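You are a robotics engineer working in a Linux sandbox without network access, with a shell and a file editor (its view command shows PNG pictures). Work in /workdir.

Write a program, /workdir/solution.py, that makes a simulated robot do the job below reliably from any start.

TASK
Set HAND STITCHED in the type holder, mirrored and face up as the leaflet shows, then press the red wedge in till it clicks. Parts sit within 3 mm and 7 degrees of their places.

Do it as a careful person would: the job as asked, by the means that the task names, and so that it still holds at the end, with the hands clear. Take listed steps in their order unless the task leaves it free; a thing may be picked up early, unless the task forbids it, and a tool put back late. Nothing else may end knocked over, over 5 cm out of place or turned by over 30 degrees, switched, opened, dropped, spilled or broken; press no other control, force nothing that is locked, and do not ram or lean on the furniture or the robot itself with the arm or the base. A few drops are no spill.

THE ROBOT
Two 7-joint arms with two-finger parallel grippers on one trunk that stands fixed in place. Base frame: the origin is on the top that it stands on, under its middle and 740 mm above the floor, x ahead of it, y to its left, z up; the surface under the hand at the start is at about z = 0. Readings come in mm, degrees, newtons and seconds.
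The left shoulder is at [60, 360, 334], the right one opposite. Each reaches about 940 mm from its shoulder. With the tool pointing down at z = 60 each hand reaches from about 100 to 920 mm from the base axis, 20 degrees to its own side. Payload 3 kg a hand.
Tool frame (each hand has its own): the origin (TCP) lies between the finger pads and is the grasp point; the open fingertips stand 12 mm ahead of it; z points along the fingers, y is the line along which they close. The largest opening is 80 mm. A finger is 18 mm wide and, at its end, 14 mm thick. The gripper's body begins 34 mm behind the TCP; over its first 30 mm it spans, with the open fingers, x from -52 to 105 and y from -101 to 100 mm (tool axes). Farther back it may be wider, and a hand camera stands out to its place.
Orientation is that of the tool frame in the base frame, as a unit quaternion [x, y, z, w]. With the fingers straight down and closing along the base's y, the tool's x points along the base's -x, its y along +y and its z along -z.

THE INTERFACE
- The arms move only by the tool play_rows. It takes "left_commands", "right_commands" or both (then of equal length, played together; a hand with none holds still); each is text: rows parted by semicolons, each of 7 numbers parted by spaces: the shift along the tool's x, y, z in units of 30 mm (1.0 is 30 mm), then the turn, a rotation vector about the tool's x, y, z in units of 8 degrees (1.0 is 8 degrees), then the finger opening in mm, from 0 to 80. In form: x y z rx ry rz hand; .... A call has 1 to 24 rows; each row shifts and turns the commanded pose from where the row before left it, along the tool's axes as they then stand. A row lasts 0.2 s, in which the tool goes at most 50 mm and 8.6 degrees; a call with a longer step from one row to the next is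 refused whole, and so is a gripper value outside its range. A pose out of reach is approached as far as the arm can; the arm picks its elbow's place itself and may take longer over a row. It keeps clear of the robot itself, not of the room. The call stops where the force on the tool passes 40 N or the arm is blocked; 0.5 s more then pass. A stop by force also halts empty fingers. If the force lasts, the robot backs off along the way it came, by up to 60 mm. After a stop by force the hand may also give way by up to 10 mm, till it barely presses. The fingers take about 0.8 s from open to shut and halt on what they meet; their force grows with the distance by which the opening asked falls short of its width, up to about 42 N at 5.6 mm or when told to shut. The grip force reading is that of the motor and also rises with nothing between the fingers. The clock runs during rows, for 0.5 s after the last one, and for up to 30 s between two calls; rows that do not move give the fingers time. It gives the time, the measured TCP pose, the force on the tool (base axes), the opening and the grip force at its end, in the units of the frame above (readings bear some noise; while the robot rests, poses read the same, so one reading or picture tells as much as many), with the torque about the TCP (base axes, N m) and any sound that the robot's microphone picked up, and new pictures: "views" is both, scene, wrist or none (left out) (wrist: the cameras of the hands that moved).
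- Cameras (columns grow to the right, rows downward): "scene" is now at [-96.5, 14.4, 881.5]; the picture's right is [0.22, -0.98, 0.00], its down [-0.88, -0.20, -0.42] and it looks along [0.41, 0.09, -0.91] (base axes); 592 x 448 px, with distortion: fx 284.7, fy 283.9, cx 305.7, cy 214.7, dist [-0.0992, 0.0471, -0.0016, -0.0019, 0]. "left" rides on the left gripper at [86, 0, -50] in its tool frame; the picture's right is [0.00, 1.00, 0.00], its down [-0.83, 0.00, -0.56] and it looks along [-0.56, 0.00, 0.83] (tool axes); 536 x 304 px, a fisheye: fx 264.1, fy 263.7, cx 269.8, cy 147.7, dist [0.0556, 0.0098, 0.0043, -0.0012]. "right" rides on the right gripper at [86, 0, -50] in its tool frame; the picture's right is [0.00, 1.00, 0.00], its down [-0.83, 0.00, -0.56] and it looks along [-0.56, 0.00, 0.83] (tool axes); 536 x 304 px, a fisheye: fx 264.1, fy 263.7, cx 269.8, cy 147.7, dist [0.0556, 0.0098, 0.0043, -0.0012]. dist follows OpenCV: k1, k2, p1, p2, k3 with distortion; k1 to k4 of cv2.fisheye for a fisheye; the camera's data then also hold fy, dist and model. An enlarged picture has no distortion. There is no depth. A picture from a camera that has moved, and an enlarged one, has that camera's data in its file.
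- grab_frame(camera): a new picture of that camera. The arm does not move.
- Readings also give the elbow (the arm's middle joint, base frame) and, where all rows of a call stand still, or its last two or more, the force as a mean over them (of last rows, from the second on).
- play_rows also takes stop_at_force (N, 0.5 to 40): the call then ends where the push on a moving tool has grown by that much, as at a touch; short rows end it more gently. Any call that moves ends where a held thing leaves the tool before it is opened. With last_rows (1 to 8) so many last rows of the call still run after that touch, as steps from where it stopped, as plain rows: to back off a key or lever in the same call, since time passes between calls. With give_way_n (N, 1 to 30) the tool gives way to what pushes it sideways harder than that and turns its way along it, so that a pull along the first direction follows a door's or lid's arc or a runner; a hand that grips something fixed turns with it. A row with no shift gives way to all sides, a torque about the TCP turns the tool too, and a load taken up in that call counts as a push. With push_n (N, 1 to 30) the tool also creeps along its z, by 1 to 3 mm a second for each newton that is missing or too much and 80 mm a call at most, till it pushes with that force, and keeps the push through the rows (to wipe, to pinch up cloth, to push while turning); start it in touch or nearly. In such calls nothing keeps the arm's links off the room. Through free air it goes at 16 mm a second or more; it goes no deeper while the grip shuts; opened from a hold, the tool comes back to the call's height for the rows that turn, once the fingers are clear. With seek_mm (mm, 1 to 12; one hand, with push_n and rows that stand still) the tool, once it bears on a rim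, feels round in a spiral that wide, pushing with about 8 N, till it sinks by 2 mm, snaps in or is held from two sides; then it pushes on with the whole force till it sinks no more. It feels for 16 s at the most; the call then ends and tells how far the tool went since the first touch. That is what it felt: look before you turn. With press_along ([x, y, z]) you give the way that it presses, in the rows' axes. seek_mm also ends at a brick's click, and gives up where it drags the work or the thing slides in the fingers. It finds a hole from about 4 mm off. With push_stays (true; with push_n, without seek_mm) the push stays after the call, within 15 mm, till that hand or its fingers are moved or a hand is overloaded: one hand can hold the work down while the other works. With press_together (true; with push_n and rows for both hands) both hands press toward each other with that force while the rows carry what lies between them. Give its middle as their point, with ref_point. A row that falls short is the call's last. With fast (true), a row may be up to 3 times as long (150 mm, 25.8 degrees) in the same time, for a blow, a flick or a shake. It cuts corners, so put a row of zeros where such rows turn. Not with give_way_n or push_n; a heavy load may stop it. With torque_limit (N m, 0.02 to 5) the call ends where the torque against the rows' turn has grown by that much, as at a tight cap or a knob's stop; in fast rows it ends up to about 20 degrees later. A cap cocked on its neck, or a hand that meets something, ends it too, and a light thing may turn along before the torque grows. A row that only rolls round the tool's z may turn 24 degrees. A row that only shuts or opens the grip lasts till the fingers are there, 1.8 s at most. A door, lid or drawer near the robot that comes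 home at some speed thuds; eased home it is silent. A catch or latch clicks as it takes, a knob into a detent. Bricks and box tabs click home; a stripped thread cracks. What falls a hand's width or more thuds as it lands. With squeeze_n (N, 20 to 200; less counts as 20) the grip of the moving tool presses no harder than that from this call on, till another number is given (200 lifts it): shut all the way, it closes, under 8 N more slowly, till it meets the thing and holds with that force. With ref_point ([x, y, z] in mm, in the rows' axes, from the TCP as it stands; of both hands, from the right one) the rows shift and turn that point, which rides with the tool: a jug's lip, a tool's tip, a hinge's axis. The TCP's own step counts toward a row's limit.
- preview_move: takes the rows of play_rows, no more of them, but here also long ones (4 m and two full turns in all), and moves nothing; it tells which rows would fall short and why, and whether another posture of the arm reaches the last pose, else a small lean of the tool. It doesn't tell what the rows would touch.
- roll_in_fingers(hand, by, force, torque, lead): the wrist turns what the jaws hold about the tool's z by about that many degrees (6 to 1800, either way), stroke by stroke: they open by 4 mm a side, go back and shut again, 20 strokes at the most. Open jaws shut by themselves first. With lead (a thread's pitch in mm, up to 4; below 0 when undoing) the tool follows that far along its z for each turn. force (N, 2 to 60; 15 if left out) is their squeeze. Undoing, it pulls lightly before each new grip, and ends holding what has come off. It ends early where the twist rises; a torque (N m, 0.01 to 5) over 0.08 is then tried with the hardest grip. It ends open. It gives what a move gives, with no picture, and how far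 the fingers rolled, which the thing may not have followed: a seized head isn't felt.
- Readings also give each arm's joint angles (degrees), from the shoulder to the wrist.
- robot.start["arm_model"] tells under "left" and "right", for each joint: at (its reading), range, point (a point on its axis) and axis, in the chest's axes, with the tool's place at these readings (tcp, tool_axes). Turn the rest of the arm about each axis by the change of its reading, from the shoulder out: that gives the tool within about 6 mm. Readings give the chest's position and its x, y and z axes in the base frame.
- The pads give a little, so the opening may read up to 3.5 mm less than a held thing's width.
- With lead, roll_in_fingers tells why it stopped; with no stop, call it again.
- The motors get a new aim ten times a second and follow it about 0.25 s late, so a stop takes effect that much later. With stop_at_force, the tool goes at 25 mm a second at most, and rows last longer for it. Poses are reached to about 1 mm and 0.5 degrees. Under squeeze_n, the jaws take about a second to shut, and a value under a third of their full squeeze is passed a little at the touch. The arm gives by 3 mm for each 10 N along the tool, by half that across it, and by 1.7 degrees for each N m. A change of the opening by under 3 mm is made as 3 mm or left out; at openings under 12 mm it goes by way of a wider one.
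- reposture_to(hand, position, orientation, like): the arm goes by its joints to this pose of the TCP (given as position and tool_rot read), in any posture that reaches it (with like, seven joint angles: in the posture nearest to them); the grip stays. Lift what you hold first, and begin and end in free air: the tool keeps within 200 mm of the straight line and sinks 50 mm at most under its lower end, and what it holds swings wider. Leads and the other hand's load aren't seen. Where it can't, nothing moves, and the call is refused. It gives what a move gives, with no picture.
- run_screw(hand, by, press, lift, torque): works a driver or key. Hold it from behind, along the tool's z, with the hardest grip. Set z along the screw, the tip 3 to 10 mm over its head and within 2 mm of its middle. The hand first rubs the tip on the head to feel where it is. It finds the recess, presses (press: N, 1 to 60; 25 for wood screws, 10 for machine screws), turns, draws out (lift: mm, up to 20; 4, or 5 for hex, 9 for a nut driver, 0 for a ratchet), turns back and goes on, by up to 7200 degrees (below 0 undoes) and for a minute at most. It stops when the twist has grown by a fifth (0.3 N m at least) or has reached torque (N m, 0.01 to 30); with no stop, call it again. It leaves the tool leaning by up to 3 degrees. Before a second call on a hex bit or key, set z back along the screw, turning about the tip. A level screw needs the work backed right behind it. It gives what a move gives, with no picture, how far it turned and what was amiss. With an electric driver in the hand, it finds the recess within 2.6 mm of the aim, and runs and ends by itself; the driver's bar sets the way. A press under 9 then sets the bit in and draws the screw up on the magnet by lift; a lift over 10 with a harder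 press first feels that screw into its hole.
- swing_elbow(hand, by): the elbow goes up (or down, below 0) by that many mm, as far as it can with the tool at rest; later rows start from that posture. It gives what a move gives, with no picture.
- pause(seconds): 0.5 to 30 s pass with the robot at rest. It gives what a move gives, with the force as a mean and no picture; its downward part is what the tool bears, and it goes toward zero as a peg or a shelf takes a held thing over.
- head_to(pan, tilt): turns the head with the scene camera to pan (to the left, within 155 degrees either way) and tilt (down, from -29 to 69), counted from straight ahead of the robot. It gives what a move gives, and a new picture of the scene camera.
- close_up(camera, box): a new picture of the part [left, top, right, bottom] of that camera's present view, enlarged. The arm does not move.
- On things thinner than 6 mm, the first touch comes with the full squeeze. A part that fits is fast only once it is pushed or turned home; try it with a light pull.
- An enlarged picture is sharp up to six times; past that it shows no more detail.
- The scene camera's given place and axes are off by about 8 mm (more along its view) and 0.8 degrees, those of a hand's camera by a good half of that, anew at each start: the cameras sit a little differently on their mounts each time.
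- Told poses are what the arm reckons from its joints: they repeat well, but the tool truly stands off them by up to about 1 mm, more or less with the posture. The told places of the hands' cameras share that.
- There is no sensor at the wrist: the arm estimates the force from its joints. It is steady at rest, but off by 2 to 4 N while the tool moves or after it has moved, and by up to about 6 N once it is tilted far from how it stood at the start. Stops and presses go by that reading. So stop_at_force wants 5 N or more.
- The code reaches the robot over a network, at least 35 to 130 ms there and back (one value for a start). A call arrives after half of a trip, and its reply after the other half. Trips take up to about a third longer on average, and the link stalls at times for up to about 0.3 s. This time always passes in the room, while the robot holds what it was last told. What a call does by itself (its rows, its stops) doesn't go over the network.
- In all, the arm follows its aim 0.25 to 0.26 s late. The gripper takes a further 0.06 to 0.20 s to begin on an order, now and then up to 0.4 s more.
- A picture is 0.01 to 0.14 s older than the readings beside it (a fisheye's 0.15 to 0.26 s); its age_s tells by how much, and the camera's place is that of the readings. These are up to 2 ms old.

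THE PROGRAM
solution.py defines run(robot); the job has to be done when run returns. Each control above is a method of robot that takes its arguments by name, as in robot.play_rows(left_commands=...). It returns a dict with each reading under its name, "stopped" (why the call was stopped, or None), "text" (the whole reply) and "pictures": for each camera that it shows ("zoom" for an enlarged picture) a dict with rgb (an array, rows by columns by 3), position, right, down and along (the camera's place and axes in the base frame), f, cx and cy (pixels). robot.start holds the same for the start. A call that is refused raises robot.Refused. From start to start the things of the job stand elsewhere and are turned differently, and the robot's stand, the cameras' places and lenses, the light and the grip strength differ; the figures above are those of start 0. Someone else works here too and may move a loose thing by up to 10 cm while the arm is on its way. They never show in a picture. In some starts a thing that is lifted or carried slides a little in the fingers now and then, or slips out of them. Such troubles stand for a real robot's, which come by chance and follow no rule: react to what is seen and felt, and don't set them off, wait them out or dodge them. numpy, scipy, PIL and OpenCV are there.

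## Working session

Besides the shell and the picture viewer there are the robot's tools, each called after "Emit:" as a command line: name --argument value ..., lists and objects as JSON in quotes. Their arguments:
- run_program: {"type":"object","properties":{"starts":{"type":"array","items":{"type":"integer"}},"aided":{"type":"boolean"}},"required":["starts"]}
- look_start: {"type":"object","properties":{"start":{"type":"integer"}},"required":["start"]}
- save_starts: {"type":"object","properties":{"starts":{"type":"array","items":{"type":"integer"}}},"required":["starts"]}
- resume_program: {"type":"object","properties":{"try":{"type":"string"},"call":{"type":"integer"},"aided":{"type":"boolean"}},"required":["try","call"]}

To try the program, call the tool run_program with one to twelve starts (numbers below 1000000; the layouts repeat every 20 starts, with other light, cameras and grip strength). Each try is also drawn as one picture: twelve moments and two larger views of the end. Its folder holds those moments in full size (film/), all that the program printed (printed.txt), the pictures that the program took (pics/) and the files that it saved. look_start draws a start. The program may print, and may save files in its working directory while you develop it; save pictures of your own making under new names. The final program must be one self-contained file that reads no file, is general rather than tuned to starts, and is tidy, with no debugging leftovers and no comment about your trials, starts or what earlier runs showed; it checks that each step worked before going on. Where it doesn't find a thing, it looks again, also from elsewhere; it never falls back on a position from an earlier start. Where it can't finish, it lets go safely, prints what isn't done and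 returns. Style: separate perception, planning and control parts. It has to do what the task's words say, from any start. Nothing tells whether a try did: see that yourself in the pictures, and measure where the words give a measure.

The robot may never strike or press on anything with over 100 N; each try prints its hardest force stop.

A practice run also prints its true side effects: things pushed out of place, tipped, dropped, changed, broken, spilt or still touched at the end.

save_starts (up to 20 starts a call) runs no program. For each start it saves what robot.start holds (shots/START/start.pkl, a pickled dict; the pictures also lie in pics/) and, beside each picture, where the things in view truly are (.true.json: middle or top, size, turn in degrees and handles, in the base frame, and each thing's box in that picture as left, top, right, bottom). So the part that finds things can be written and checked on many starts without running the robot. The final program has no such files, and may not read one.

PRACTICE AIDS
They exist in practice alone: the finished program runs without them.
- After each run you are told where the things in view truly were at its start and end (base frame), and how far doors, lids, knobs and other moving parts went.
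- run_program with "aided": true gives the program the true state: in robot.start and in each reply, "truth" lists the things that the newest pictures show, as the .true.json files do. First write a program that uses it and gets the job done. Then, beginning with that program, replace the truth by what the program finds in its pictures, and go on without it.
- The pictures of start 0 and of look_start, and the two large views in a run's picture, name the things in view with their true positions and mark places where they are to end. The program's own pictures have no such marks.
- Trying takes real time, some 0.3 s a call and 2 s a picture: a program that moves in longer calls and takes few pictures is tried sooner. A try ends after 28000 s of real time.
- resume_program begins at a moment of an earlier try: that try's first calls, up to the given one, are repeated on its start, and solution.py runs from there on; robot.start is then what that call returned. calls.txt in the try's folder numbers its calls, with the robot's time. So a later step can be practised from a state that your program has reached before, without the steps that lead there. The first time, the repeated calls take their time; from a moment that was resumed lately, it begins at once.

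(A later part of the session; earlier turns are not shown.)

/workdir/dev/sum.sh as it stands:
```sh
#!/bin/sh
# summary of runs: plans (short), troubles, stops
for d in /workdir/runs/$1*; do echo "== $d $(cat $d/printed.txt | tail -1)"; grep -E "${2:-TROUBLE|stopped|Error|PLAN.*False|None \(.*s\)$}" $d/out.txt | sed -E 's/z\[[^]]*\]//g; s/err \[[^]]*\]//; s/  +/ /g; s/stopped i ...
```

Emit:
run_program --starts '[140,141,142,143,144,145,146,147,148,149]'

```text
start 140: the program ran to its end; ended at 585 s after 366 calls; force stops 0; side effects: none; picture: runs/023_start140/film.png
truly, at the start (base frame, mm): type holder middle [320.0, -8.0, 13.0], turned -1.0 degrees; spacer block middle [295.0, -255.0, 15.0], turned -87.0 degrees; letter d type middle [230.0, 363.0, 17.0], turned -84.0 degrees; letter e type middle [345.0, -255.0, 17.0], turned -90.0 degrees; letter h type middle [245.0, -255.0, 17.0], turned 92.0 degrees; letter c type middle [326.0, -219.0, 17.0], turned -61.0 degrees; letter t type middle [295.0, -155.0, 17.0], turned -95.0 degrees; letter i type middle [345.0, -155.0, 17.0], turned -96.0 degrees; letter t type middle [233.0, 313.0, 17.0], turned -86.0 degrees; letter s type middle [245.0, -155.0, 17.0], turned -88.0 degrees; spacer block middle [279.0, 367.0, 15.0], turned -80.0 degrees; letter d type middle [337.0, 271.0, 17.0], turned -82.0 degrees; letter n type middle [237.0, 263.0, 17.0], turned 97.0 degrees; letter a type middle [287.0, 267.0, 17.0], turned -80.0 degrees; letter h type middle [329.0, 370.0, 17.0], turned -80.0 degrees; spacer block middle [333.0, 321.0, 15.0], turned 3.0 degrees
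truly, at the end (base frame, mm): type holder middle [320.0, -8.0, 13.0], turned -1.0 degrees; spacer block middle [218.0, -7.0, 26.0], turned 179.0 degrees; letter d type middle [349.0, -9.0, 28.0], turned -1.0 degrees; letter e type middle [245.0, -7.0, 28.0], turned -1.0 degrees; letter h type middle [259.0, -7.0, 28.0], turned -1.0 degrees; letter c type middle [273.0, -7.0, 28.0], turned -1.0 degrees; letter t type middle [287.0, -8.0, 28.0], turned -1.0 degrees; letter i type middle [298.0, -8.0, 28.0], turned 179.0 degrees; letter t type middle [310.0, -8.0, 28.0], turned -1.0 degrees; letter s type middle [324.0, -8.0, 28.0], turned -1.0 degrees; spacer block middle [336.0, -8.0, 26.0], turned -1.0 degrees; letter d type middle [231.0, -7.0, 28.0], turned -1.0 degrees; letter n type middle [363.0, -9.0, 28.0], turned 179.0 degrees; letter a type middle [377.0, -9.0, 28.0], turned -1.0 degrees; letter h type middle [391.0, -9.0, 28.0], turned 0.0 degrees; spacer block middle [404.0, -9.0, 26.0], turned 180.0 degrees
Not done: the right arm cannot get back to its rest. 15 of 16 parts were last seen in place; the wedge is not locked.

start 141: the program ran to its end; ended at 785 s after 436 calls; force stops 0; side effects: none; picture: runs/023_start141/film.png
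truly, at the start (base frame, mm): type holder middle [309.0, 96.0, 13.0], turned 161.0 degrees; spacer block middle [294.0, -154.0, 15.0], turned -87.0 degrees; letter d type middle [233.0, 434.0, 17.0], turned -89.0 degrees; letter e type middle [344.0, -154.0, 17.0], turned -90.0 degrees; letter c type middle [334.0, -123.0, 17.0], turned 29.0 degrees; letter t type middle [294.0, -54.0, 17.0], turned -95.0 degrees; letter i type middle [333.0, -55.0, 17.0], turned 130.0 degrees; letter t type middle [233.0, 384.0, 17.0], turned -91.0 degrees; spacer block middle [283.0, 434.0, 15.0], turned -85.0 degrees; letter d type middle [333.0, 334.0, 17.0], turned -87.0 degrees; letter n type middle [233.0, 334.0, 17.0], turned 92.0 degrees; letter a type middle [283.0, 334.0, 17.0], turned -85.0 degrees; letter h type middle [333.0, 434.0, 17.0], turned -85.0 degrees; spacer block middle [333.0, 384.0, 15.0], turned -2.0 degrees; type leaflet middle [581.0, 247.0, 133.0], turned -91.0 degrees; letter p type middle [283.0, 384.0, 17.0], turned -95.0 degrees
truly, at the end (base frame, mm): type holder middle [309.0, 96.0, 13.0], turned 161.0 degrees; spacer block middle [405.0, 63.0, 26.0], turned -19.0 degrees; letter d type middle [282.0, 106.0, 28.0], turned 161.0 degrees; letter e type middle [380.0, 72.0, 28.0], turned 161.0 degrees; letter h type middle [367.0, 76.0, 28.0], turned -19.0 degrees; letter c type middle [354.0, 81.0, 28.0], turned 161.0 degrees; letter t type middle [340.0, 85.0, 28.0], turned 161.0 degrees; letter i type middle [330.0, 89.0, 28.0], turned 161.0 degrees; letter t type middle [319.0, 93.0, 28.0], turned 161.0 degrees; letter s type middle [305.0, 97.0, 28.0], turned 161.0 degrees; spacer block middle [230.0, 123.0, 26.0], turned -19.0 degrees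; letter d type middle [393.0, 67.0, 28.0], turned 161.0 degrees; letter n type middle [269.0, 110.0, 28.0], turned 161.0 degrees; letter a type middle [255.0, 115.0, 28.0], turned 161.0 degrees; letter h type middle [242.0, 120.0, 28.0], turned -19.0 degrees; spacer block middle [294.0, 102.0, 26.0], turned -19.0 degrees
The line is set and the wedge has clicked in.

start 142: the program ran to its end; ended at 619 s after 378 calls; force stops 0; side effects: none; picture: runs/023_start142/film.png
truly, at the start (base frame, mm): type holder middle [278.0, 81.0, 13.0], turned -174.0 degrees; spacer block middle [295.0, -268.0, 15.0], turned -86.0 degrees; letter d type middle [243.0, 345.0, 17.0], turned -97.0 degrees; letter e type middle [345.0, -267.0, 17.0], turned -89.0 degrees; letter h type middle [245.0, -269.0, 17.0], turned 93.0 degrees; letter c type middle [344.0, -217.0, 17.0], turned -84.0 degrees; letter t type middle [292.0, -168.0, 17.0], turned -94.0 degrees; letter i type middle [349.0, -186.0, 17.0], turned -122.0 degrees; letter t type middle [235.0, 296.0, 17.0], turned -99.0 degrees; letter s type middle [242.0, -169.0, 17.0], turned -86.0 degrees; spacer block middle [292.0, 337.0, 15.0], turned -93.0 degrees; letter d type middle [327.0, 231.0, 17.0], turned -95.0 degrees; letter n type middle [228.0, 246.0, 17.0], turned 84.0 degrees; letter a type middle [277.0, 239.0, 17.0], turned -93.0 degrees; letter h type middle [342.0, 330.0, 17.0], turned -93.0 degrees; spacer block middle [334.0, 280.0, 15.0], turned -10.0 degrees
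truly, at the end (base frame, mm): type holder middle [278.0, 81.0, 13.0], turned -174.0 degrees; spacer block middle [196.0, 72.0, 26.0], turned -174.0 degrees; letter d type middle [250.0, 78.0, 28.0], turned -174.0 degrees; letter e type middle [353.0, 89.0, 28.0], turned -174.0 degrees; letter h type middle [208.0, 73.0, 28.0], turned -174.0 degrees; letter c type middle [325.0, 86.0, 28.0], turned -174.0 degrees; letter t type middle [312.0, 85.0, 28.0], turned -174.0 degrees; letter i type middle [300.0, 83.0, 28.0], turned -174.0 degrees; letter t type middle [289.0, 82.0, 28.0], turned -174.0 degrees; letter s type middle [275.0, 80.0, 28.0], turned -174.0 degrees; spacer block middle [262.0, 79.0, 26.0], turned 6.0 degrees; letter d type middle [367.0, 91.0, 28.0], turned -174.0 degrees; letter n type middle [236.0, 76.0, 28.0], turned 6.0 degrees; letter a type middle [222.0, 75.0, 28.0], turned -174.0 degrees; letter h type middle [339.0, 88.0, 28.0], turned 6.0 degrees; spacer block middle [380.0, 93.0, 26.0], turned 6.0 degrees
The line is set and the wedge has clicked in.

start 143: the program ran to its end; ended at 983 s after 572 calls; force stops 0; side effects: none; picture: runs/023_start143/film.png
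truly, at the start (base frame, mm): type holder middle [316.0, 93.0, 13.0], turned 6.0 degrees; spacer block middle [297.0, -269.0, 15.0], turned -80.0 degrees; letter d type middle [255.0, 378.0, 17.0], turned -88.0 degrees; letter e type middle [366.0, -273.0, 17.0], turned 168.0 degrees; letter h type middle [247.0, -276.0, 17.0], turned 100.0 degrees; letter c type middle [321.0, -219.0, 17.0], turned 163.0 degrees; letter t type middle [283.0, -170.0, 17.0], turned -87.0 degrees; letter i type middle [254.0, -194.0, 17.0], turned -6.0 degrees; letter t type middle [255.0, 328.0, 17.0], turned -90.0 degrees; letter s type middle [363.0, -240.0, 17.0], turned -23.0 degrees; spacer block middle [305.0, 377.0, 15.0], turned -84.0 degrees; letter d type middle [354.0, 277.0, 17.0], turned -86.0 degrees; letter n type middle [254.0, 278.0, 17.0], turned 93.0 degrees; letter a type middle [304.0, 277.0, 17.0], turned -84.0 degrees; letter h type middle [355.0, 377.0, 17.0], turned -84.0 degrees; spacer block middle [355.0, 327.0, 15.0], turned -1.0 degrees
truly, at the end (base frame, mm): type holder middle [316.0, 93.0, 13.0], turned 6.0 degrees; spacer block middle [332.0, 94.0, 26.0], turned 6.0 degrees; letter d type middle [344.0, 95.0, 28.0], turned 6.0 degrees; letter e type middle [241.0, 85.0, 28.0], turned 6.0 degrees; letter h type middle [387.0, 100.0, 28.0], turned 6.0 degrees; letter c type middle [269.0, 88.0, 28.0], turned 6.0 degrees; letter t type middle [283.0, 90.0, 28.0], turned 6.0 degrees; letter i type middle [294.0, 91.0, 28.0], turned 6.0 degrees; letter t type middle [306.0, 92.0, 28.0], turned 6.0 degrees; letter s type middle [320.0, 93.0, 28.0], turned 6.0 degrees; spacer block middle [215.0, 83.0, 26.0], turned 6.0 degrees; letter d type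 middle [227.0, 84.0, 28.0], turned 6.0 degrees; letter n type middle [358.0, 97.0, 28.0], turned -174.0 degrees; letter a type middle [372.0, 98.0, 28.0], turned 6.0 degrees; letter h type middle [255.0, 87.0, 28.0], turned 6.0 degrees; spacer block middle [400.0, 101.0, 26.0], turned -174.0 degrees
The line is set and the wedge has clicked in.

start 144: the program ran to its end; ended at 635 s after 375 calls; force stops 0; side effects: none; picture: runs/023_start144/film.png
truly, at the start (base frame, mm): type holder middle [301.0, 115.0, 13.0], turned 147.0 degrees; spacer block middle [296.0, -226.0, 15.0], turned -63.0 degrees; letter d type middle [246.0, 403.0, 17.0], turned -85.0 degrees; letter e type middle [339.0, -212.0, 17.0], turned -93.0 degrees; letter h type middle [264.0, -198.0, 17.0], turned 79.0 degrees; letter c type middle [354.0, -176.0, 17.0], turned 173.0 degrees; letter t type middle [294.0, -110.0, 17.0], turned -98.0 degrees; letter i type middle [366.0, -135.0, 17.0], turned -108.0 degrees; letter t type middle [249.0, 353.0, 17.0], turned -87.0 degrees; letter s type middle [244.0, -108.0, 17.0], turned -91.0 degrees; spacer block middle [296.0, 406.0, 15.0], turned -81.0 degrees; letter d type middle [352.0, 309.0, 17.0], turned -83.0 degrees; letter n type middle [252.0, 303.0, 17.0], turned 96.0 degrees; letter a type middle [302.0, 306.0, 17.0], turned -81.0 degrees; letter h type middle [346.0, 409.0, 17.0], turned -81.0 degrees; spacer block middle [349.0, 359.0, 15.0], turned 2.0 degrees
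truly, at the end (base frame, mm): type holder middle [301.0, 115.0, 13.0], turned 147.0 degrees; spacer block middle [288.0, 124.0, 26.0], turned 147.0 degrees; letter d type middle [277.0, 131.0, 28.0], turned 147.0 degrees; letter e type middle [364.0, 74.0, 28.0], turned 147.0 degrees; letter h type middle [352.0, 81.0, 28.0], turned 147.0 degrees; letter c type middle [341.0, 89.0, 28.0], turned 147.0 degrees; letter t type middle [329.0, 97.0, 28.0], turned 147.0 degrees; letter i type middle [319.0, 103.0, 28.0], turned -33.0 degrees; letter t type middle [310.0, 110.0, 28.0], turned 147.0 degrees; letter s type middle [298.0, 117.0, 28.0], turned 147.0 degrees; spacer block middle [232.0, 161.0, 26.0], turned 147.0 degrees; letter d type middle [376.0, 66.0, 28.0], turned 147.0 degrees; letter n type middle [265.0, 138.0, 28.0], turned 147.0 degrees; letter a type middle [254.0, 146.0, 28.0], turned 147.0 degrees; letter h type middle [242.0, 154.0, 28.0], turned -33.0 degrees; spacer block middle [386.0, 60.0, 26.0], turned -33.0 degrees
The line is set and the wedge has clicked in.

start 145: the program ran to its end; ended at 765 s after 465 calls; force stops 0; side effects: none; picture: runs/023_start145/film.png
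truly, at the start (base frame, mm): type holder middle [261.0, 127.0, 13.0], turned -60.0 degrees; spacer block middle [295.0, -205.0, 15.0], turned -87.0 degrees; letter d type middle [260.0, 409.0, 17.0], turned -89.0 degrees; letter e type middle [369.0, -227.0, 17.0], turned -20.0 degrees; letter h type middle [245.0, -205.0, 17.0], turned 92.0 degrees; letter c type middle [342.0, -171.0, 17.0], turned -59.0 degrees; letter t type middle [293.0, -121.0, 17.0], turned 39.0 degrees; letter i type middle [345.0, -105.0, 17.0], turned -96.0 degrees; letter t type middle [259.0, 359.0, 17.0], turned -91.0 degrees; letter s type middle [245.0, -105.0, 17.0], turned -88.0 degrees; spacer block middle [310.0, 408.0, 15.0], turned -85.0 degrees; letter d type middle [358.0, 308.0, 17.0], turned -87.0 degrees; letter n type middle [258.0, 309.0, 17.0], turned 92.0 degrees; letter a type middle [308.0, 308.0, 17.0], turned -85.0 degrees; letter h type middle [360.0, 408.0, 17.0], turned -85.0 degrees; spacer block middle [359.0, 358.0, 15.0], turned -2.0 degrees
truly, at the end (base frame, mm): type holder middle [261.0, 127.0, 13.0], turned -60.0 degrees; spacer block middle [269.0, 113.0, 26.0], turned -60.0 degrees; letter d type middle [275.0, 102.0, 28.0], turned -60.0 degrees; letter e type middle [222.0, 192.0, 28.0], turned -60.0 degrees; letter h type middle [229.0, 180.0, 28.0], turned 120.0 degrees; letter c type middle [236.0, 168.0, 28.0], turned -60.0 degrees; letter t type middle [243.0, 156.0, 28.0], turned -60.0 degrees; letter i type middle [250.0, 146.0, 28.0], turned -60.0 degrees; letter t type middle [255.0, 136.0, 28.0], turned -60.0 degrees; letter s type middle [262.0, 124.0, 28.0], turned -60.0 degrees; spacer block middle [303.0, 55.0, 26.0], turned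 -61.0 degrees; letter d type middle [215.0, 204.0, 28.0], turned -60.0 degrees; letter n type middle [282.0, 90.0, 28.0], turned 120.0 degrees; letter a type middle [289.0, 78.0, 28.0], turned -60.0 degrees; letter h type middle [296.0, 66.0, 28.0], turned -60.0 degrees; spacer block middle [209.0, 215.0, 26.0], turned -60.0 degrees
The line is set and the wedge has clicked in.

start 146: the program ran to its end; ended at 1091 s after 636 calls; force stops 0; side effects: none; picture: runs/023_start146/film.png
truly, at the start (base frame, mm): type holder middle [255.0, 30.0, 13.0], turned -134.0 degrees; spacer block middle [295.0, -255.0, 15.0], turned -87.0 degrees; letter e type middle [357.0, -274.0, 17.0], turned -6.0 degrees; letter h type middle [245.0, -255.0, 17.0], turned 92.0 degrees; letter c type middle [328.0, -190.0, 17.0], turned -40.0 degrees; letter t type middle [295.0, -155.0, 17.0], turned -95.0 degrees; letter i type middle [357.0, -193.0, 17.0], turned 3.0 degrees; letter s type middle [245.0, -155.0, 17.0], turned -88.0 degrees; letter d type middle [350.0, 273.0, 17.0], turned -81.0 degrees; letter a type middle [301.0, 268.0, 17.0], turned -79.0 degrees; letter h type middle [341.0, 372.0, 17.0], turned -79.0 degrees; spacer block middle [346.0, 322.0, 15.0], turned 4.0 degrees; locking wedge middle [245.0, -205.0, 19.0], turned 84.0 degrees; type leaflet middle [582.0, 99.0, 133.0], turned -96.0 degrees; letter l type middle [295.0, -205.0, 17.0], turned -86.0 degrees; second type case middle [295.0, -205.0, 5.0], turned -90.0 degrees
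truly, at the end (base frame, mm): type holder middle [255.0, 30.0, 13.0], turned -134.0 degrees; spacer block middle [244.0, 18.0, 26.0], turned -134.0 degrees; letter d type middle [235.0, 10.0, 28.0], turned -134.0 degrees; letter e type middle [308.0, 84.0, 28.0], turned -134.0 degrees; letter h type middle [298.0, 74.0, 28.0], turned 46.0 degrees; letter c type middle [288.0, 64.0, 28.0], turned -134.0 degrees; letter t type middle [262.0, 38.0, 28.0], turned -134.0 degrees; letter i type middle [270.0, 46.0, 28.0], turned 46.0 degrees; letter t type middle [278.0, 54.0, 28.0], turned -134.0 degrees; letter s type middle [253.0, 28.0, 28.0], turned -134.0 degrees; spacer block middle [326.0, 103.0, 26.0], turned -134.0 degrees; letter d type middle [317.0, 95.0, 28.0], turned -134.0 degrees; letter n type middle [226.0, -1.0, 28.0], turned 46.0 degrees; letter a type middle [216.0, -11.0, 28.0], turned -134.0 degrees; letter h type middle [206.0, -21.0, 28.0], turned 46.0 degrees; spacer block middle [197.0, -30.0, 26.0], turned 46.0 degrees
The line is set and the wedge has clicked in.

start 147: the program ran to its end; ended at 802 s after 449 calls; force stops 0; side effects: none; picture: runs/023_start147/film.png
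truly, at the start (base frame, mm): type holder middle [314.0, 131.0, 13.0], turned 166.0 degrees; spacer block middle [292.0, -256.0, 15.0], turned -94.0 degrees; letter e type middle [342.0, -262.0, 17.0], turned -97.0 degrees; letter h type middle [261.0, -232.0, 17.0], turned -23.0 degrees; letter c type middle [348.0, -212.0, 17.0], turned -92.0 degrees; letter t type middle [304.0, -157.0, 17.0], turned -102.0 degrees; letter i type middle [341.0, -173.0, 17.0], turned 53.0 degrees; letter s type middle [254.0, -151.0, 17.0], turned -94.0 degrees; spacer block middle [315.0, 364.0, 15.0], turned -89.0 degrees; letter d type middle [356.0, 260.0, 17.0], turned -91.0 degrees; letter n type middle [257.0, 268.0, 17.0], turned 88.0 degrees; letter a type middle [306.0, 264.0, 17.0], turned -89.0 degrees; letter h type middle [365.0, 360.0, 17.0], turned -89.0 degrees; spacer block middle [360.0, 310.0, 15.0], turned -6.0 degrees; locking wedge middle [248.0, -201.0, 19.0], turned 78.0 degrees; type leaflet middle [584.0, 70.0, 133.0], turned -86.0 degrees
truly, at the end (base frame, mm): type holder middle [314.0, 131.0, 13.0], turned 166.0 degrees; spacer block middle [233.0, 150.0, 26.0], turned -13.0 degrees; letter d type middle [287.0, 138.0, 28.0], turned 167.0 degrees; letter e type middle [387.0, 113.0, 28.0], turned 166.0 degrees; letter h type middle [374.0, 116.0, 28.0], turned 166.0 degrees; letter c type middle [360.0, 120.0, 28.0], turned 166.0 degrees; letter t type middle [324.0, 128.0, 28.0], turned 166.0 degrees; letter i type middle [336.0, 126.0, 28.0], turned 166.0 degrees; letter t type middle [347.0, 123.0, 28.0], turned 166.0 degrees; letter s type middle [311.0, 132.0, 28.0], turned 166.0 degrees; spacer block middle [299.0, 135.0, 26.0],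 turned 167.0 degrees; letter d type middle [401.0, 110.0, 28.0], turned 166.0 degrees; letter n type middle [273.0, 141.0, 28.0], turned 167.0 degrees; letter a type middle [259.0, 144.0, 28.0], turned 167.0 degrees; letter h type middle [246.0, 148.0, 28.0], turned -13.0 degrees; spacer block middle [413.0, 107.0, 26.0], turned 166.0 degrees
The line is set and the wedge has clicked in.

start 148: the program ran to its end; ended at 768 s after 457 calls; force stops 0; side effects: none; picture: runs/023_start148/film.png
truly, at the start (base frame, mm): type holder middle [297.0, -25.0, 13.0], turned 15.0 degrees; spacer block middle [295.0, -255.0, 15.0], turned -87.0 degrees; letter d type middle [240.0, 346.0, 17.0], turned -88.0 degrees; letter e type middle [345.0, -255.0, 17.0], turned -90.0 degrees; letter h type middle [245.0, -255.0, 17.0], turned 92.0 degrees; letter c type middle [366.0, -223.0, 17.0], turned -111.0 degrees; letter t type middle [295.0, -155.0, 17.0], turned -95.0 degrees; letter i type middle [345.0, -155.0, 17.0], turned -96.0 degrees; letter t type middle [240.0, 296.0, 17.0], turned -90.0 degrees; letter s type middle [245.0, -155.0, 17.0], turned -88.0 degrees; spacer block middle [290.0, 346.0, 15.0], turned -84.0 degrees; letter d type middle [340.0, 246.0, 17.0], turned -86.0 degrees; letter n type middle [240.0, 246.0, 17.0], turned 93.0 degrees; letter a type middle [290.0, 246.0, 17.0], turned -84.0 degrees; letter h type middle [340.0, 346.0, 17.0], turned -84.0 degrees; spacer block middle [340.0, 296.0, 15.0], turned -1.0 degrees
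truly, at the end (base frame, mm): type holder middle [297.0, -25.0, 13.0], turned 15.0 degrees; spacer block middle [199.0, -51.0, 26.0], turned -165.0 degrees; letter d type middle [325.0, -18.0, 28.0], turned 15.0 degrees; letter e type middle [224.0, -44.0, 28.0], turned 15.0 degrees; letter h type middle [238.0, -41.0, 28.0], turned 15.0 degrees; letter c type middle [251.0, -37.0, 28.0], turned 15.0 degrees; letter t type middle [265.0, -34.0, 28.0], turned 15.0 degrees; letter i type middle [276.0, -30.0, 28.0], turned -165.0 degrees; letter t type middle [287.0, -28.0, 28.0], turned 15.0 degrees; letter s type middle [301.0, -24.0, 28.0], turned 15.0 degrees; spacer block middle [378.0, -4.0, 26.0], turned -165.0 degrees; letter d type middle [211.0, -48.0, 28.0], turned 15.0 degrees; letter n type middle [338.0, -14.0, 28.0], turned 15.0 degrees; letter a type middle [352.0, -11.0, 28.0], turned 15.0 degrees; letter h type middle [365.0, -7.0, 28.0], turned -165.0 degrees; spacer block middle [313.0, -21.0, 26.0], turned -165.0 degrees
The line is set and the wedge has clicked in.

start 149: the program ran to its end; ended at 730 s after 428 calls; force stops 1, the hardest at 46 N; side effects: none; picture: runs/023_start149/film.png
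truly, at the start (base frame, mm): type holder middle [339.0, 65.0, 13.0], turned -153.0 degrees; spacer block middle [295.0, -255.0, 15.0], turned -87.0 degrees; letter d type middle [237.0, 332.0, 17.0], turned -85.0 degrees; letter e type middle [345.0, -255.0, 17.0], turned -90.0 degrees; letter h type middle [245.0, -255.0, 17.0], turned 92.0 degrees; letter c type middle [329.0, -206.0, 17.0], turned -139.0 degrees; letter t type middle [295.0, -155.0, 17.0], turned -95.0 degrees; letter i type middle [345.0, -155.0, 17.0], turned -96.0 degrees; letter t type middle [239.0, 282.0, 17.0], turned -88.0 degrees; letter s type middle [245.0, -155.0, 17.0], turned -88.0 degrees; spacer block middle [287.0, 335.0, 15.0], turned -81.0 degrees; letter d type middle [342.0, 237.0, 17.0], turned -83.0 degrees; letter n type middle [242.0, 232.0, 17.0], turned 96.0 degrees; letter a type middle [292.0, 235.0, 17.0], turned -81.0 degrees; letter h type middle [337.0, 337.0, 17.0], turned -81.0 degrees; spacer block middle [339.0, 287.0, 15.0], turned 2.0 degrees
truly, at the end (base frame, mm): type holder middle [339.0, 65.0, 13.0], turned -153.0 degrees; spacer block middle [430.0, 112.0, 26.0], turned -153.0 degrees; letter d type middle [314.0, 52.0, 28.0], turned -153.0 degrees; letter e type middle [406.0, 100.0, 28.0], turned -153.0 degrees; letter h type middle [394.0, 93.0, 28.0], turned -153.0 degrees; letter c type middle [381.0, 87.0, 28.0], turned -153.0 degrees; letter t type middle [369.0, 81.0, 28.0], turned -153.0 degrees; letter i type middle [359.0, 75.0, 28.0], turned -153.0 degrees; letter t type middle [348.0, 70.0, 28.0], turned -153.0 degrees; letter s type middle [336.0, 63.0, 28.0], turned -153.0 degrees; spacer block middle [325.0, 58.0, 26.0],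 turned -153.0 degrees; letter d type middle [419.0, 106.0, 28.0], turned -153.0 degrees; letter n type middle [301.0, 46.0, 28.0], turned 27.0 degrees; letter a type middle [289.0, 39.0, 28.0], turned -153.0 degrees; letter h type middle [276.0, 33.0, 28.0], turned -153.0 degrees; spacer block middle [265.0, 27.0, 26.0], turned -153.0 degrees
The line is set and the wedge has clicked in.
```

```bash
cd /workdir && sh dev/sum.sh 023 "TROUBLE|Error|stopped in.*(40|block|passed)" 200; tail -40 runs/023_start140/out.txt | sed -E 's/z\[[^]]*\]//g; s/err \[[^]]*\]//; s/  +/ /g' | cut -c1-190
```

```text
== /workdir/runs/023_start140 Not done: the right arm cannot get back to its rest. 15 of 16 parts were last seen in place; the wedge is not locked.
 93.5 #59 TROUBLE the type D is not where it was
 563.2 #337 TROUBLE the right arm cannot get back to its rest
 565.7 #340 TROUBLE the right arm cannot get back to its rest
 568.1 #343 TROUBLE the right arm cannot get back to its rest
 570.6 #346 TROUBLE the right arm cannot get back to its rest
 573.1 #349 TROUBLE the right arm cannot get back to its rest
 575.5 #352 TROUBLE the right arm cannot get back to its rest
 578.0 #355 TROUBLE the right arm cannot get back to its rest
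 580.5 #358 TROUBLE the right arm cannot get back to its rest
 583.0 #361 TROUBLE the right arm cannot get back to its rest
 585.5 #364 TROUBLE the right arm cannot get back to its rest
== /workdir/runs/023_start141 The line is set and the wedge has clicked in.
 477.7 #269 TROUBLE the type A is not where it was
== /workdir/runs/023_start142 The line is set and the wedge has clicked in.
 408.1 #250 TROUBLE the type A is not where it was
== /workdir/runs/023_start143 The line is set and the wedge has clicked in.
 150.0 #93 TROUBLE a piece slipped out of the fingers
 338.4 #195 TROUBLE the type H is not where it was
 583.6 #340 TROUBLE a piece slipped out of the fingers
== /workdir/runs/023_start144 The line is set and the wedge has clicked in.
== /workdir/runs/023_start145 The line is set and the wedge has clicked in.
 290.6 #179 TROUBLE the type T is not where it was
== /workdir/runs/023_start146 The line is set and the wedge has clicked in.
 178.8 #119 TROUBLE a piece slipped out of the fingers
 291.4 #183 TROUBLE the type T is not where it was
 474.1 #288 TROUBLE a piece slipped out of the fingers
 808.2 #479 TROUBLE a piece slipped out of the fingers
== /workdir/runs/023_start147 The line is set and the wedge has clicked in.
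 152.1 #90 TROUBLE a piece slipped out of the fingers
 222.8 #131 TROUBLE a piece slipped out of the fingers
== /workdir/runs/023_start148 The line is set and the wedge has clicked in.
 545.4 #320 TROUBLE the wedge is not where it was
 714.3 #416 TROUBLE the wedge is not in its place
== /workdir/runs/023_start149 The line is set and the wedge has clicked in.
 409.0 #244 TROUBLE the type N is not where it was
 717.8 #418 move left [[251.1 20.3 51. ] h-152.5 l-0.0] 1 F [-0.3 -0.6 2.4] gap 0.0 q [ 46 13 12 157 -14 11 -82] STOP 2 (left hand): the force on the tool passed its limit at 46 N (the readings are fr
 562.2 #336 move right [[407.5 -9.5 200. ] h-0.3 l0.1] 2 F [-0.4 -0.1 -0.2] gap 24.0 q [ 92 3 -47 138 4 40 43] 
 563.2 #337 move right [[380. 0. 200.] h-0.3 l-0.0] 1 F [-0.3 0.2 -0.2] gap 24.0 q [ 93 0 -45 140 1 40 48] 
 563.2 #337 TROUBLE the right arm cannot get back to its rest
 564.0 #338 move right [[380. 0. 200.] h-0.3 l-0.0] 1 F [-0.3 0.2 -0.2] gap 24.0 q [ 93 1 -45 140 1 40 48] 
 564.7 #339 move right [[380.1 -0.1 200.2] h-0.3 l0.0] 1 F [-0.3 0.2 -0.2] gap 24.0 q [ 93 1 -45 140 1 40 48] 
 565.7 #340 move right [[380. 0. 200.3] h-0.3 l-0.0] 1 F [-0.4 0.2 -0.2] gap 24.0 q [ 93 1 -45 140 1 40 48] 
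 565.7 #340 TROUBLE the right arm cannot get back to its rest
 566.4 #341 move right [[380. 0. 200.3] h-0.3 l-0.0] 1 F [-0.4 0.2 -0.2] gap 24.0 q [ 93 1 -45 140 1 40 48] 
 567.2 #342 move right [[380.1 -0.1 200.3] h-0.2 l0.0] 1 F [-0.3 0.2 -0.2] gap 24.0 q [ 93 1 -45 140 1 40 48] 
 568.1 #343 move right [[380. 0. 200.4] h-0.2 l-0.0] 1 F [-0.1 0.3 0.1] gap 24.0 q [ 94 0 -45 140 1 40 48] 
 568.1 #343 TROUBLE the right arm cannot get back to its rest
 568.9 #344 move right [[380. 0. 200.4] h-0.2 l-0.0] 1 F [0. 0.2 0.2] gap 24.0 q [ 94 0 -45 140 1 40 48] 
 569.6 #345 move right [[379.8 0.1 200.3] h-0.2 l0.0] 1 F [0. 0.3 0.2] gap 24.0 q [ 94 0 -45 140 1 40 48] 
 570.6 #346 move right [[380. 0. 200.3] h-0.2 l-0.0] 1 F [-0.1 0.3 0.1] gap 24.0 q [ 94 0 -45 140 1 40 48] 
 570.6 #346 TROUBLE the right arm cannot get back to its rest
 571.4 #347 move right [[380. 0. 200.3] h-0.2 l-0.0] 1 F [0. 0.3 0.1] gap 24.0 q [ 94 0 -45 140 1 40 48] 
 572.1 #348 move right [[379.8 0.1 200.3] h-0.2 l0.0] 1 F [-0.1 0.2 0.1] gap 24.0 q [ 94 0 -45 140 1 40 48] 
 573.1 #349 move right [[380. 0. 200.2] h-0.2 l-0.0] 1 F [-0.2 0. 0.2] gap 24.0 q [ 93 1 -45 140 0 40 48] 
 573.1 #349 TROUBLE the right arm cannot get back to its rest
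 573.9 #350 move right [[380. 0. 200.2] h-0.2 l-0.0] 1 F [-0.2 0. 0.2] gap 24.0 q [ 93 1 -45 140 0 40 48] 
 574.6 #351 move right [[380.2 -0.1 200.2] h-0.2 l-0.0] 1 F [-0.2 0. 0.2] gap 24.0 q [ 93 1 -45 140 0 40 48] 
 575.5 #352 move right [[380. 0. 200.2] h-0.2 l-0.0] 1 F [ 0.2 -0.3 0.5] gap 24.0 q [ 93 1 -45 140 1 40 48] 
 575.5 #352 TROUBLE the right arm cannot get back to its rest
 576.3 #353 move right [[380. 0. 200.2] h-0.2 l-0.0] 1 F [ 0.2 -0.3 0.5] gap 24.0 q [ 93 1 -45 140 1 40 48] 
 577.1 #354 move right [[380.1 0.2 200.2] h-0.2 l0.0] 1 F [ 0.2 -0.3 0.6] gap 24.0 q [ 93 1 -45 140 1 40 48] 
 578.0 #355 move right [[380. 0. 200.2] h-0.2 l-0.0] 1 F [0. 0. 0.4] gap 24.0 q [ 93 1 -45 140 1 40 48] 
 578.0 #355 TROUBLE the right arm cannot get back to its rest
 578.8 #356 move right [[380. 0. 200.2] h-0.2 l-0.0] 1 F [0. 0. 0.4] gap 24.0 q [ 93 1 -45 140 1 40 48] 
 579.5 #357 move right [[380.2 -0.1 200.1] h-0.2 l0.0] 1 F [0. 0. 0.4] gap 24.0 q [ 93 1 -45 140 1 40 48] 
 580.5 #358 move right [[380. 0. 200.] h-0.2 l-0.0] 1 F [ 0.8 -0.3 0.6] gap 24.0 q [ 93 0 -45 140 0 40 49] 
 580.5 #358 TROUBLE the right arm cannot get back to its rest
 581.3 #359 move right [[380. 0. 200.] h-0.2 l-0.0] 1 F [ 0.8 -0.3 0.6] gap 24.0 q [ 93 0 -45 140 0 40 49] 
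 582.0 #360 move right [[380. -0. 199.9] h-0.3 l-0.1] 1 F [ 0.8 -0.3 0.6] gap 24.0 q [ 93 0 -45 140 0 40 49] 
 583.0 #361 move right [[380. 0. 200.] h-0.3 l-0.0] 1 F [ 0.8 -0.2 0.6] gap 24.0 q [ 93 0 -45 140 0 40 49] 
 583.0 #361 TROUBLE the right arm cannot get back to its rest
 583.8 #362 move right [[380. 0. 200.] h-0.3 l-0.0] 1 F [ 0.8 -0.3 0.6] gap 24.0 q [ 93 0 -45 140 0 40 49] 
 584.5 #363 move right [[380. -0. 199.9] h-0.3 l-0.1] 1 F [ 0.8 -0.3 0.6] gap 24.0 q [ 93 0 -45 140 0 40 49] 
 585.5 #364 move right [[380. 0. 200.] h-0.3 l-0.0] 1 F [ 1. -0.7 0.6] gap 24.0 q [ 93 0 -45 140 1 40 48] 
 585.5 #364 TROUBLE the right arm cannot get back to its rest
 585.5 #364 END
```

```bash
cd /workdir && f() { sed -E 's/z\[[^]]*\]//g; s/  +/ /g' | cut -c1-230; }; grep -B16 -A3 "passed its limit" runs/023_start149/out.txt | f; echo; grep -B8 -A1 "wedge is not in its" runs/023_start148/out.txt | f;  grep -A30 "wedge is not in its" runs/023_start148/out.txt | grep "find_set" | tail -3; echo; grep -B14 -m1 "cannot get back" runs/023_start140/out.txt | f; echo; for d in runs/023*; do grep -B3 -m1 "snap" $d/out.txt | sed -E 's/.*\[\[([^]]*)\].*err (\[[^]]*\]) F (\[[^]]*\]).*q \[[^]]*\]/\1 F \3/' | awk '{printf "%s | ", $0}' | sed -E 's/  +/ /g' | cut -c1-250; echo; done
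```

```text
 698.5 #403 move left [[309.2 -65.4 55. ] h-98.2 l-0.0] 1 err [-0. 0.3 0.5 0.1 0.1 -0.2] F [ 0.2 -0.3 0.3] gap 15.1 q [ 56 22 3 138 -3 20 -36] 
 701.0 #404 move left [[247.4 18.1 74.9] h-152.3 l-0.0] 5 err [ 0.4 -0. -0.3 -0.2 0.1 0.1] F [ 0.3 -1.7 0.2] gap 15.1 q [ 43 9 16 157 -10 14 -84] 
 701.0 #405 fit_held v103 <# [ 1.5 0. 11.9] h180.0 m0.83> => <# [ 1.5 0.1 12.7] h180.0 m0.99> (0.0s)
 701.0 #406 fit_holder (v104) [[339.4 66.3 0. ] h-152.3 l0.0] => ([[339.2 66.2 0. ] h-152.5 l0.0], 0.50) (0.0s)
 701.0 #406 find_set v104 14 nominal 83.5 => <_ [83.5 0. 25.9] h-0.0 m0.67> (0.0s)
 704.0 #407 move left [[249.8 19.5 41.9] h-152.5 l0.1] 6 12.0 err [-0.2 -0.1 -0. -0.2 -0. 0. ] F [-1. -0.8 2. ] gap 15.1 q [ 49 16 8 156 -15 8 -80] 
 705.6 #408 move left 0 err [0. 0. 0. 0. 0. 0.] F [-0.2 -0.4 2. ] gap 24.1 q [ 49 16 8 156 -15 8 -80] 
 707.0 #409 move left [[249.8 19.5 89.9] h-152.5 l0.1] 1 err [ 0.2 -0.2 0.3 -0.2 -0. 0. ] F [-0.4 -0.2 0.6] gap 24.1 q [ 43 6 16 158 -6 16 -87] 
 707.0 #410 find_set v105 15 nominal 99.3 => <# [100.5 0. 27. ] h-0.0 m0.49> (0.0s)
 708.3 #411 move left [[251.1 20.3 79. ] h-152.5 l-0.0] 3 err [-0.1 -0.4 -0. -0.2 0.1 0. ] F [-1.1 -0.3 2.3] gap 0.0 q [ 44 8 15 158 -8 15 -86] 
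 709.7 #412 move left 0 err [0. 0. 0. 0. 0. 0.] F [-1. -0.2 2.5] gap 0.0 q [ 44 8 15 158 -8 15 -86] 
 711.9 #413 move left [[251.1 20.3 57. ] h-152.5 l-0.0] 6 6.0 err [-0.1 -0.5 -0.4 -0.2 0.1 0. ] F [-0.8 0. 3.3] gap 0.0 q [ 46 13 12 157 -14 11 -82] 
 713.1 #414 move left [[251.1 20.3 55. ] h-152.5 l-0.0] 1 err [-0.1 -0.2 -2.3 -0.1 0.1 0. ] F [-1.6 1.3 9. ] gap 0.0 q [ 46 13 12 157 -14 11 -82] 
 714.4 #415 move left [[251.1 20.3 54. ] h-152.5 l-0.0] 1 err [-0.1 -0.1 -3.2 -0.1 0.1 0. ] F [-1.9 1.9 11.8] gap 0.0 q [ 46 13 12 157 -14 11 -82] 
 715.6 #416 move left [[251.1 20.3 53. ] h-152.5 l-0.0] 1 err [-0.1 0.1 -4.2 -0.1 0.1 0. ] F [-2.3 2.6 14.7] gap 0.0 q [ 46 13 12 157 -14 11 -82] 
 716.8 #417 move left [[251.1 20.3 52. ] h-152.5 l-0.0] 1 err [-0.2 0.5 -5. -0.2 0.1 0. ] F [-2.5 2.8 17.3] gap 0.0 q [ 46 13 12 156 -14 11 -82] 
 717.8 #418 move left [[251.1 20.3 51. ] h-152.5 l-0.0] 1 err [-0.1 -0.5 -6.2 -0.1 0.1 0. ] F [-0.3 -0.6 2.4] gap 0.0 q [ 46 13 12 157 -14 11 -82] stopped in row 2 (left hand): the force on the tool passed its limit at 46 N (the r
 719.2 #419 move left [[251.1 20.3 107. ] h-152.5 l-0.0] 1 err [-0.2 0.2 1. -0.1 0.1 0. ] F [-0.4 0.1 0.8] gap 0.0 q [ 42 2 19 158 -2 19 -90] snap
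 720.7 #420 move left [[251.1 20.2 200. ] h-152.5 l0.0] 2 err [ 0.4 0.4 0.4 -0. -0.2 0. ] F [ 0.8 -0.7 -0.9] gap 79.6 q [ 43 -15 18 157 8 38 -98] snap
 723.8 #421 reposture_to None [ -1. -38. 0. 120. 0. 98. -0.]

 708.6 #410 move right [[397.1 1.4 75.7] h14.7 l-0.0] 5 err [-0.5 0.1 0.3 -0.2 -0. -0. ] F [-0.8 1.6 -1.4] gap 15.2 q [ 66 20 -17 138 15 23 21] 
 708.6 #411 fit_held v106 <# [ 2. 0. 12.7] h90.0 m0.88> => <# [ 1.3 -0.1 13.4] h90.0 m0.99> (0.0s)
 708.6 #412 fit_holder (v107) [[296.2 -25. 0. ] h14.7 l0.0] => ([[297.4 -25.2 0. ] h14.8 l0.0], 0.48) (0.0s)
 708.6 #412 find_set v107 14 nominal 83.5 => <_ [83.5 0. 25.9] h-0.0 m0.57> (0.0s)
 711.4 #413 move right [[395.4 0.7 42.7] h14.8 l0.1] 6 12.0 err [-0.3 0.2 -0. -0.2 -0.2 -0. ] F [-0.7 0.5 -0.6] gap 15.2 q [ 64 25 -14 137 18 19 19] 
 713.0 #414 move right 0 err [0. 0. 0. 0. 0. 0.] F [-0.7 0.6 -0.6] gap 24.3 q [ 64 25 -14 137 18 19 19] 
 714.3 #415 move right [[395.4 0.7 90.7] h14.8 l0.1] 1 err [ 0.2 0.1 -0.1 -0.2 -0.2 -0. ] F [-0.2 -0.1 -2. ] gap 24.3 q [ 66 18 -18 138 13 25 23] 
 714.3 #416 find_set v108 15 nominal 99.3 => None (0.0s)
 714.3 #416 TROUBLE the wedge is not in its place
 715.1 #417 move right [[395.3 0.7 90.7] h14.8 l0.1] 1 err [ 0.1 0. 0. -0.2 -0.1 -0. ] F [-0.2 0. -1.9] gap 24.3 q [ 66 18 -18 138 13 25 23] 
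 742.3 #439    find_set v115 8 nominal 4.0 => <S [ 3.   0.  26.8] h0.0 z[ 0.  0. 10.] m0.93> (0.0s)
 742.3 #439    find_set v115 9 nominal 16.5 => <_ [15.5  0.  25.9] h-0.0 z[ 0.  0. 10.] m0.93> (0.0s)
 742.3 #439    find_set v115 10 nominal 29.0 => <D [28.   0.5 26.8] h0.0 z[ 0.  0. 10.] m0.94> (0.0s)

 545.9 #325 move right 0 err [0. 0. 0. 0. 0. 0.] F [ 0.4 -0.7 0.7] gap 15.0 q [ 55 39 4 113 -6 28 -120] 
 547.0 #326 move right [[366.1 159.6 55. ] h-176.8 l-0.0] 1 err [-0.9 0.3 -0.3 -0. 0.1 0.2] F [ 0. 0.2 -0.2] gap 15.0 q [ 54 34 5 115 -6 31 -120] 
 553.2 #328 move right [[414.9 -9. 75.2] h-0.6 l-0.0] 5 err [-0. 0.3 -0.6 -0. 0. -0.2] F [ 0.3 0. -0.7] gap 15.0 q [ 81 24 -33 136 30 27 24] 
 553.2 #329 fit_held v86 <_ [ 4.2 0. 13.3] h-180.0 m0.94> => <_ [ 3.6 -0.1 14.4] h-180.0 m0.97> (0.0s)
 553.2 #330 fit_holder (v87) [[321.6 -8. 0. ] h-0.6 l0.0] => ([[320.4 -9.3 0. ] h-0.3 l0.0], 0.48) (0.0s)
 553.2 #330 find_set v87 13 nominal 71.0 => <H [71.5 0. 26.7] h-0.0 m0.91> (0.0s)
 556.1 #331 move right [[411.7 -9.7 40.4] h-0.3 l0.1] 6 12.0 err [ 0. -0.2 -0.7 -0. -0.1 0.1] F [0.3 0.2 1. ] gap 15.0 q [ 78 29 -29 134 36 23 19] 
 557.8 #332 move right [[407.4 -9.7 40.4] h-0.3 l0.1] 1 9.0 err [-0.4 -0.3 -0.2 -0. -0.1 0.1] F [ 0.7 -0.1 0.8] gap 15.0 q [ 79 29 -28 135 36 23 20] 
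 559.4 #333 move right 0 err [0. 0. 0. 0. 0. 0.] F [ 0.3 -0.4 1.2] gap 24.0 q [ 79 29 -28 135 36 23 20] 
 560.7 #334 move right [[407.4 -9.7 88.4] h-0.3 l0.1] 1 err [-0.3 0.6 -0.7 -0. -0.1 0.1] F [-0.3 -1.3 0.6] gap 24.0 q [ 84 22 -36 137 28 28 26] 
 560.7 #335 find_set v88 14 nominal 83.5 => <_ [84. 0. 25.9] h-0.0 m0.73> (0.0s)
 560.7 #335 PLAN 15 Carry(0.36 left <# [ 245.1 -204.1 16. ] h84.5 m0.94> [[ 245. -205.8 28. ] h-95.5 l-0.0] -> [[421.4 -9.7 39. ] h-0.3 l-0.0] True) (0.1s)
 562.2 #336 move right [[407.5 -9.5 200. ] h-0.3 l0.1] 2 err [-0.4 -0.4 -0.3 -0.1 -0.1 -0.1] F [-0.4 -0.1 -0.2] gap 24.0 q [ 92 3 -47 138 4 40 43] 
 563.2 #337 move right [[380. 0. 200.] h-0.3 l-0.0] 1 err [-0.3 -0.2 -0.5 -0.1 0.1 -0.1] F [-0.3 0.2 -0.2] gap 24.0 q [ 93 0 -45 140 1 40 48] 
 563.2 #337 TROUBLE the right arm cannot get back to its rest


214.8 129.3 55. F [ 0.7 -2.7 5.8] | 214.8 129.3 54. F [ 0.1 -2.4 8.6] | 214.8 129.3 53. F [ 0.1 -2.3 8.7] | 214.8 129.3 52. F [ 0. -4.2 12.8] snap | 

178.9 69.9 54. F [-2.2 -1.1 10.5] | 178.9 69.9 53. F [-1. -1.8 12.9] | 178.9 69.9 52. F [-2.5 -1.3 15. ] | 178.9 69.9 51. F [-0.9 -4.5 17. ] snap | 

415.3 102.4 55. F [-0.7 1. 5.4] | 415.3 102.4 54. F [-0.8 2.2 7.4] | 415.3 102.4 53. F [-0.5 2.5 9.7] | 415.3 102.4 52. F [-2.3 1.2 12.2] snap | 

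217.7 169.7 53. F [ 0.2 -3.6 8.9] | 217.7 169.7 52. F [ 0.3 -4.1 10.9] | 217.7 169.7 51. F [ 0.5 -2.9 12.4] | 217.7 169.7 50. F [ 0. -6. 14.2] snap | 

311.2 41.1 52. F [-1.9 3.1 15. ] | 311.2 41.1 51. F [-1.8 2.9 15.3] | 311.2 41.1 50. F [-2.4 3.3 17.9] | 311.2 41.1 49. F [-3. 3.8 18.5] snap | 

186.2 -41. 55. F [0.7 0.9 2.9] | 186.2 -41. 54. F [1.7 1.2 6.2] | 186.2 -41. 53. F [0.1 0.8 8.9] | 186.2 -41. 52. F [1.7 1.6 9.7] snap | 

217.9 153.7 53. F [-1.6 -0.8 8.5] | 217.9 153.7 52. F [-1. -1.4 12.3] | 217.9 153.7 51. F [-1. -1.5 12.4] | 217.9 153.7 50. F [-2. -3.7 15.7] snap | 

393.4 1. 55. F [-1.6 -1.3 7.3] | 393.4 1. 54. F [-1.8 -2.3 9.9] | 393.4 1. 53. F [-1.1 -1.7 11.2] | 393.4 1. 52. F [-3.2 -2.6 11.8] snap | 

251.1 20.3 54. F [-1.9 1.9 11.8] | 251.1 20.3 53. F [-2.3 2.6 14.7] | 251.1 20.3 52. F [-2.5 2.8 17.3] | 251.1 20.3 51. F [-0.3 -0.6 2.4] stopped in row 2 (left hand): the force on the tool passed its limit at 46 N (the readings are from after the st
```

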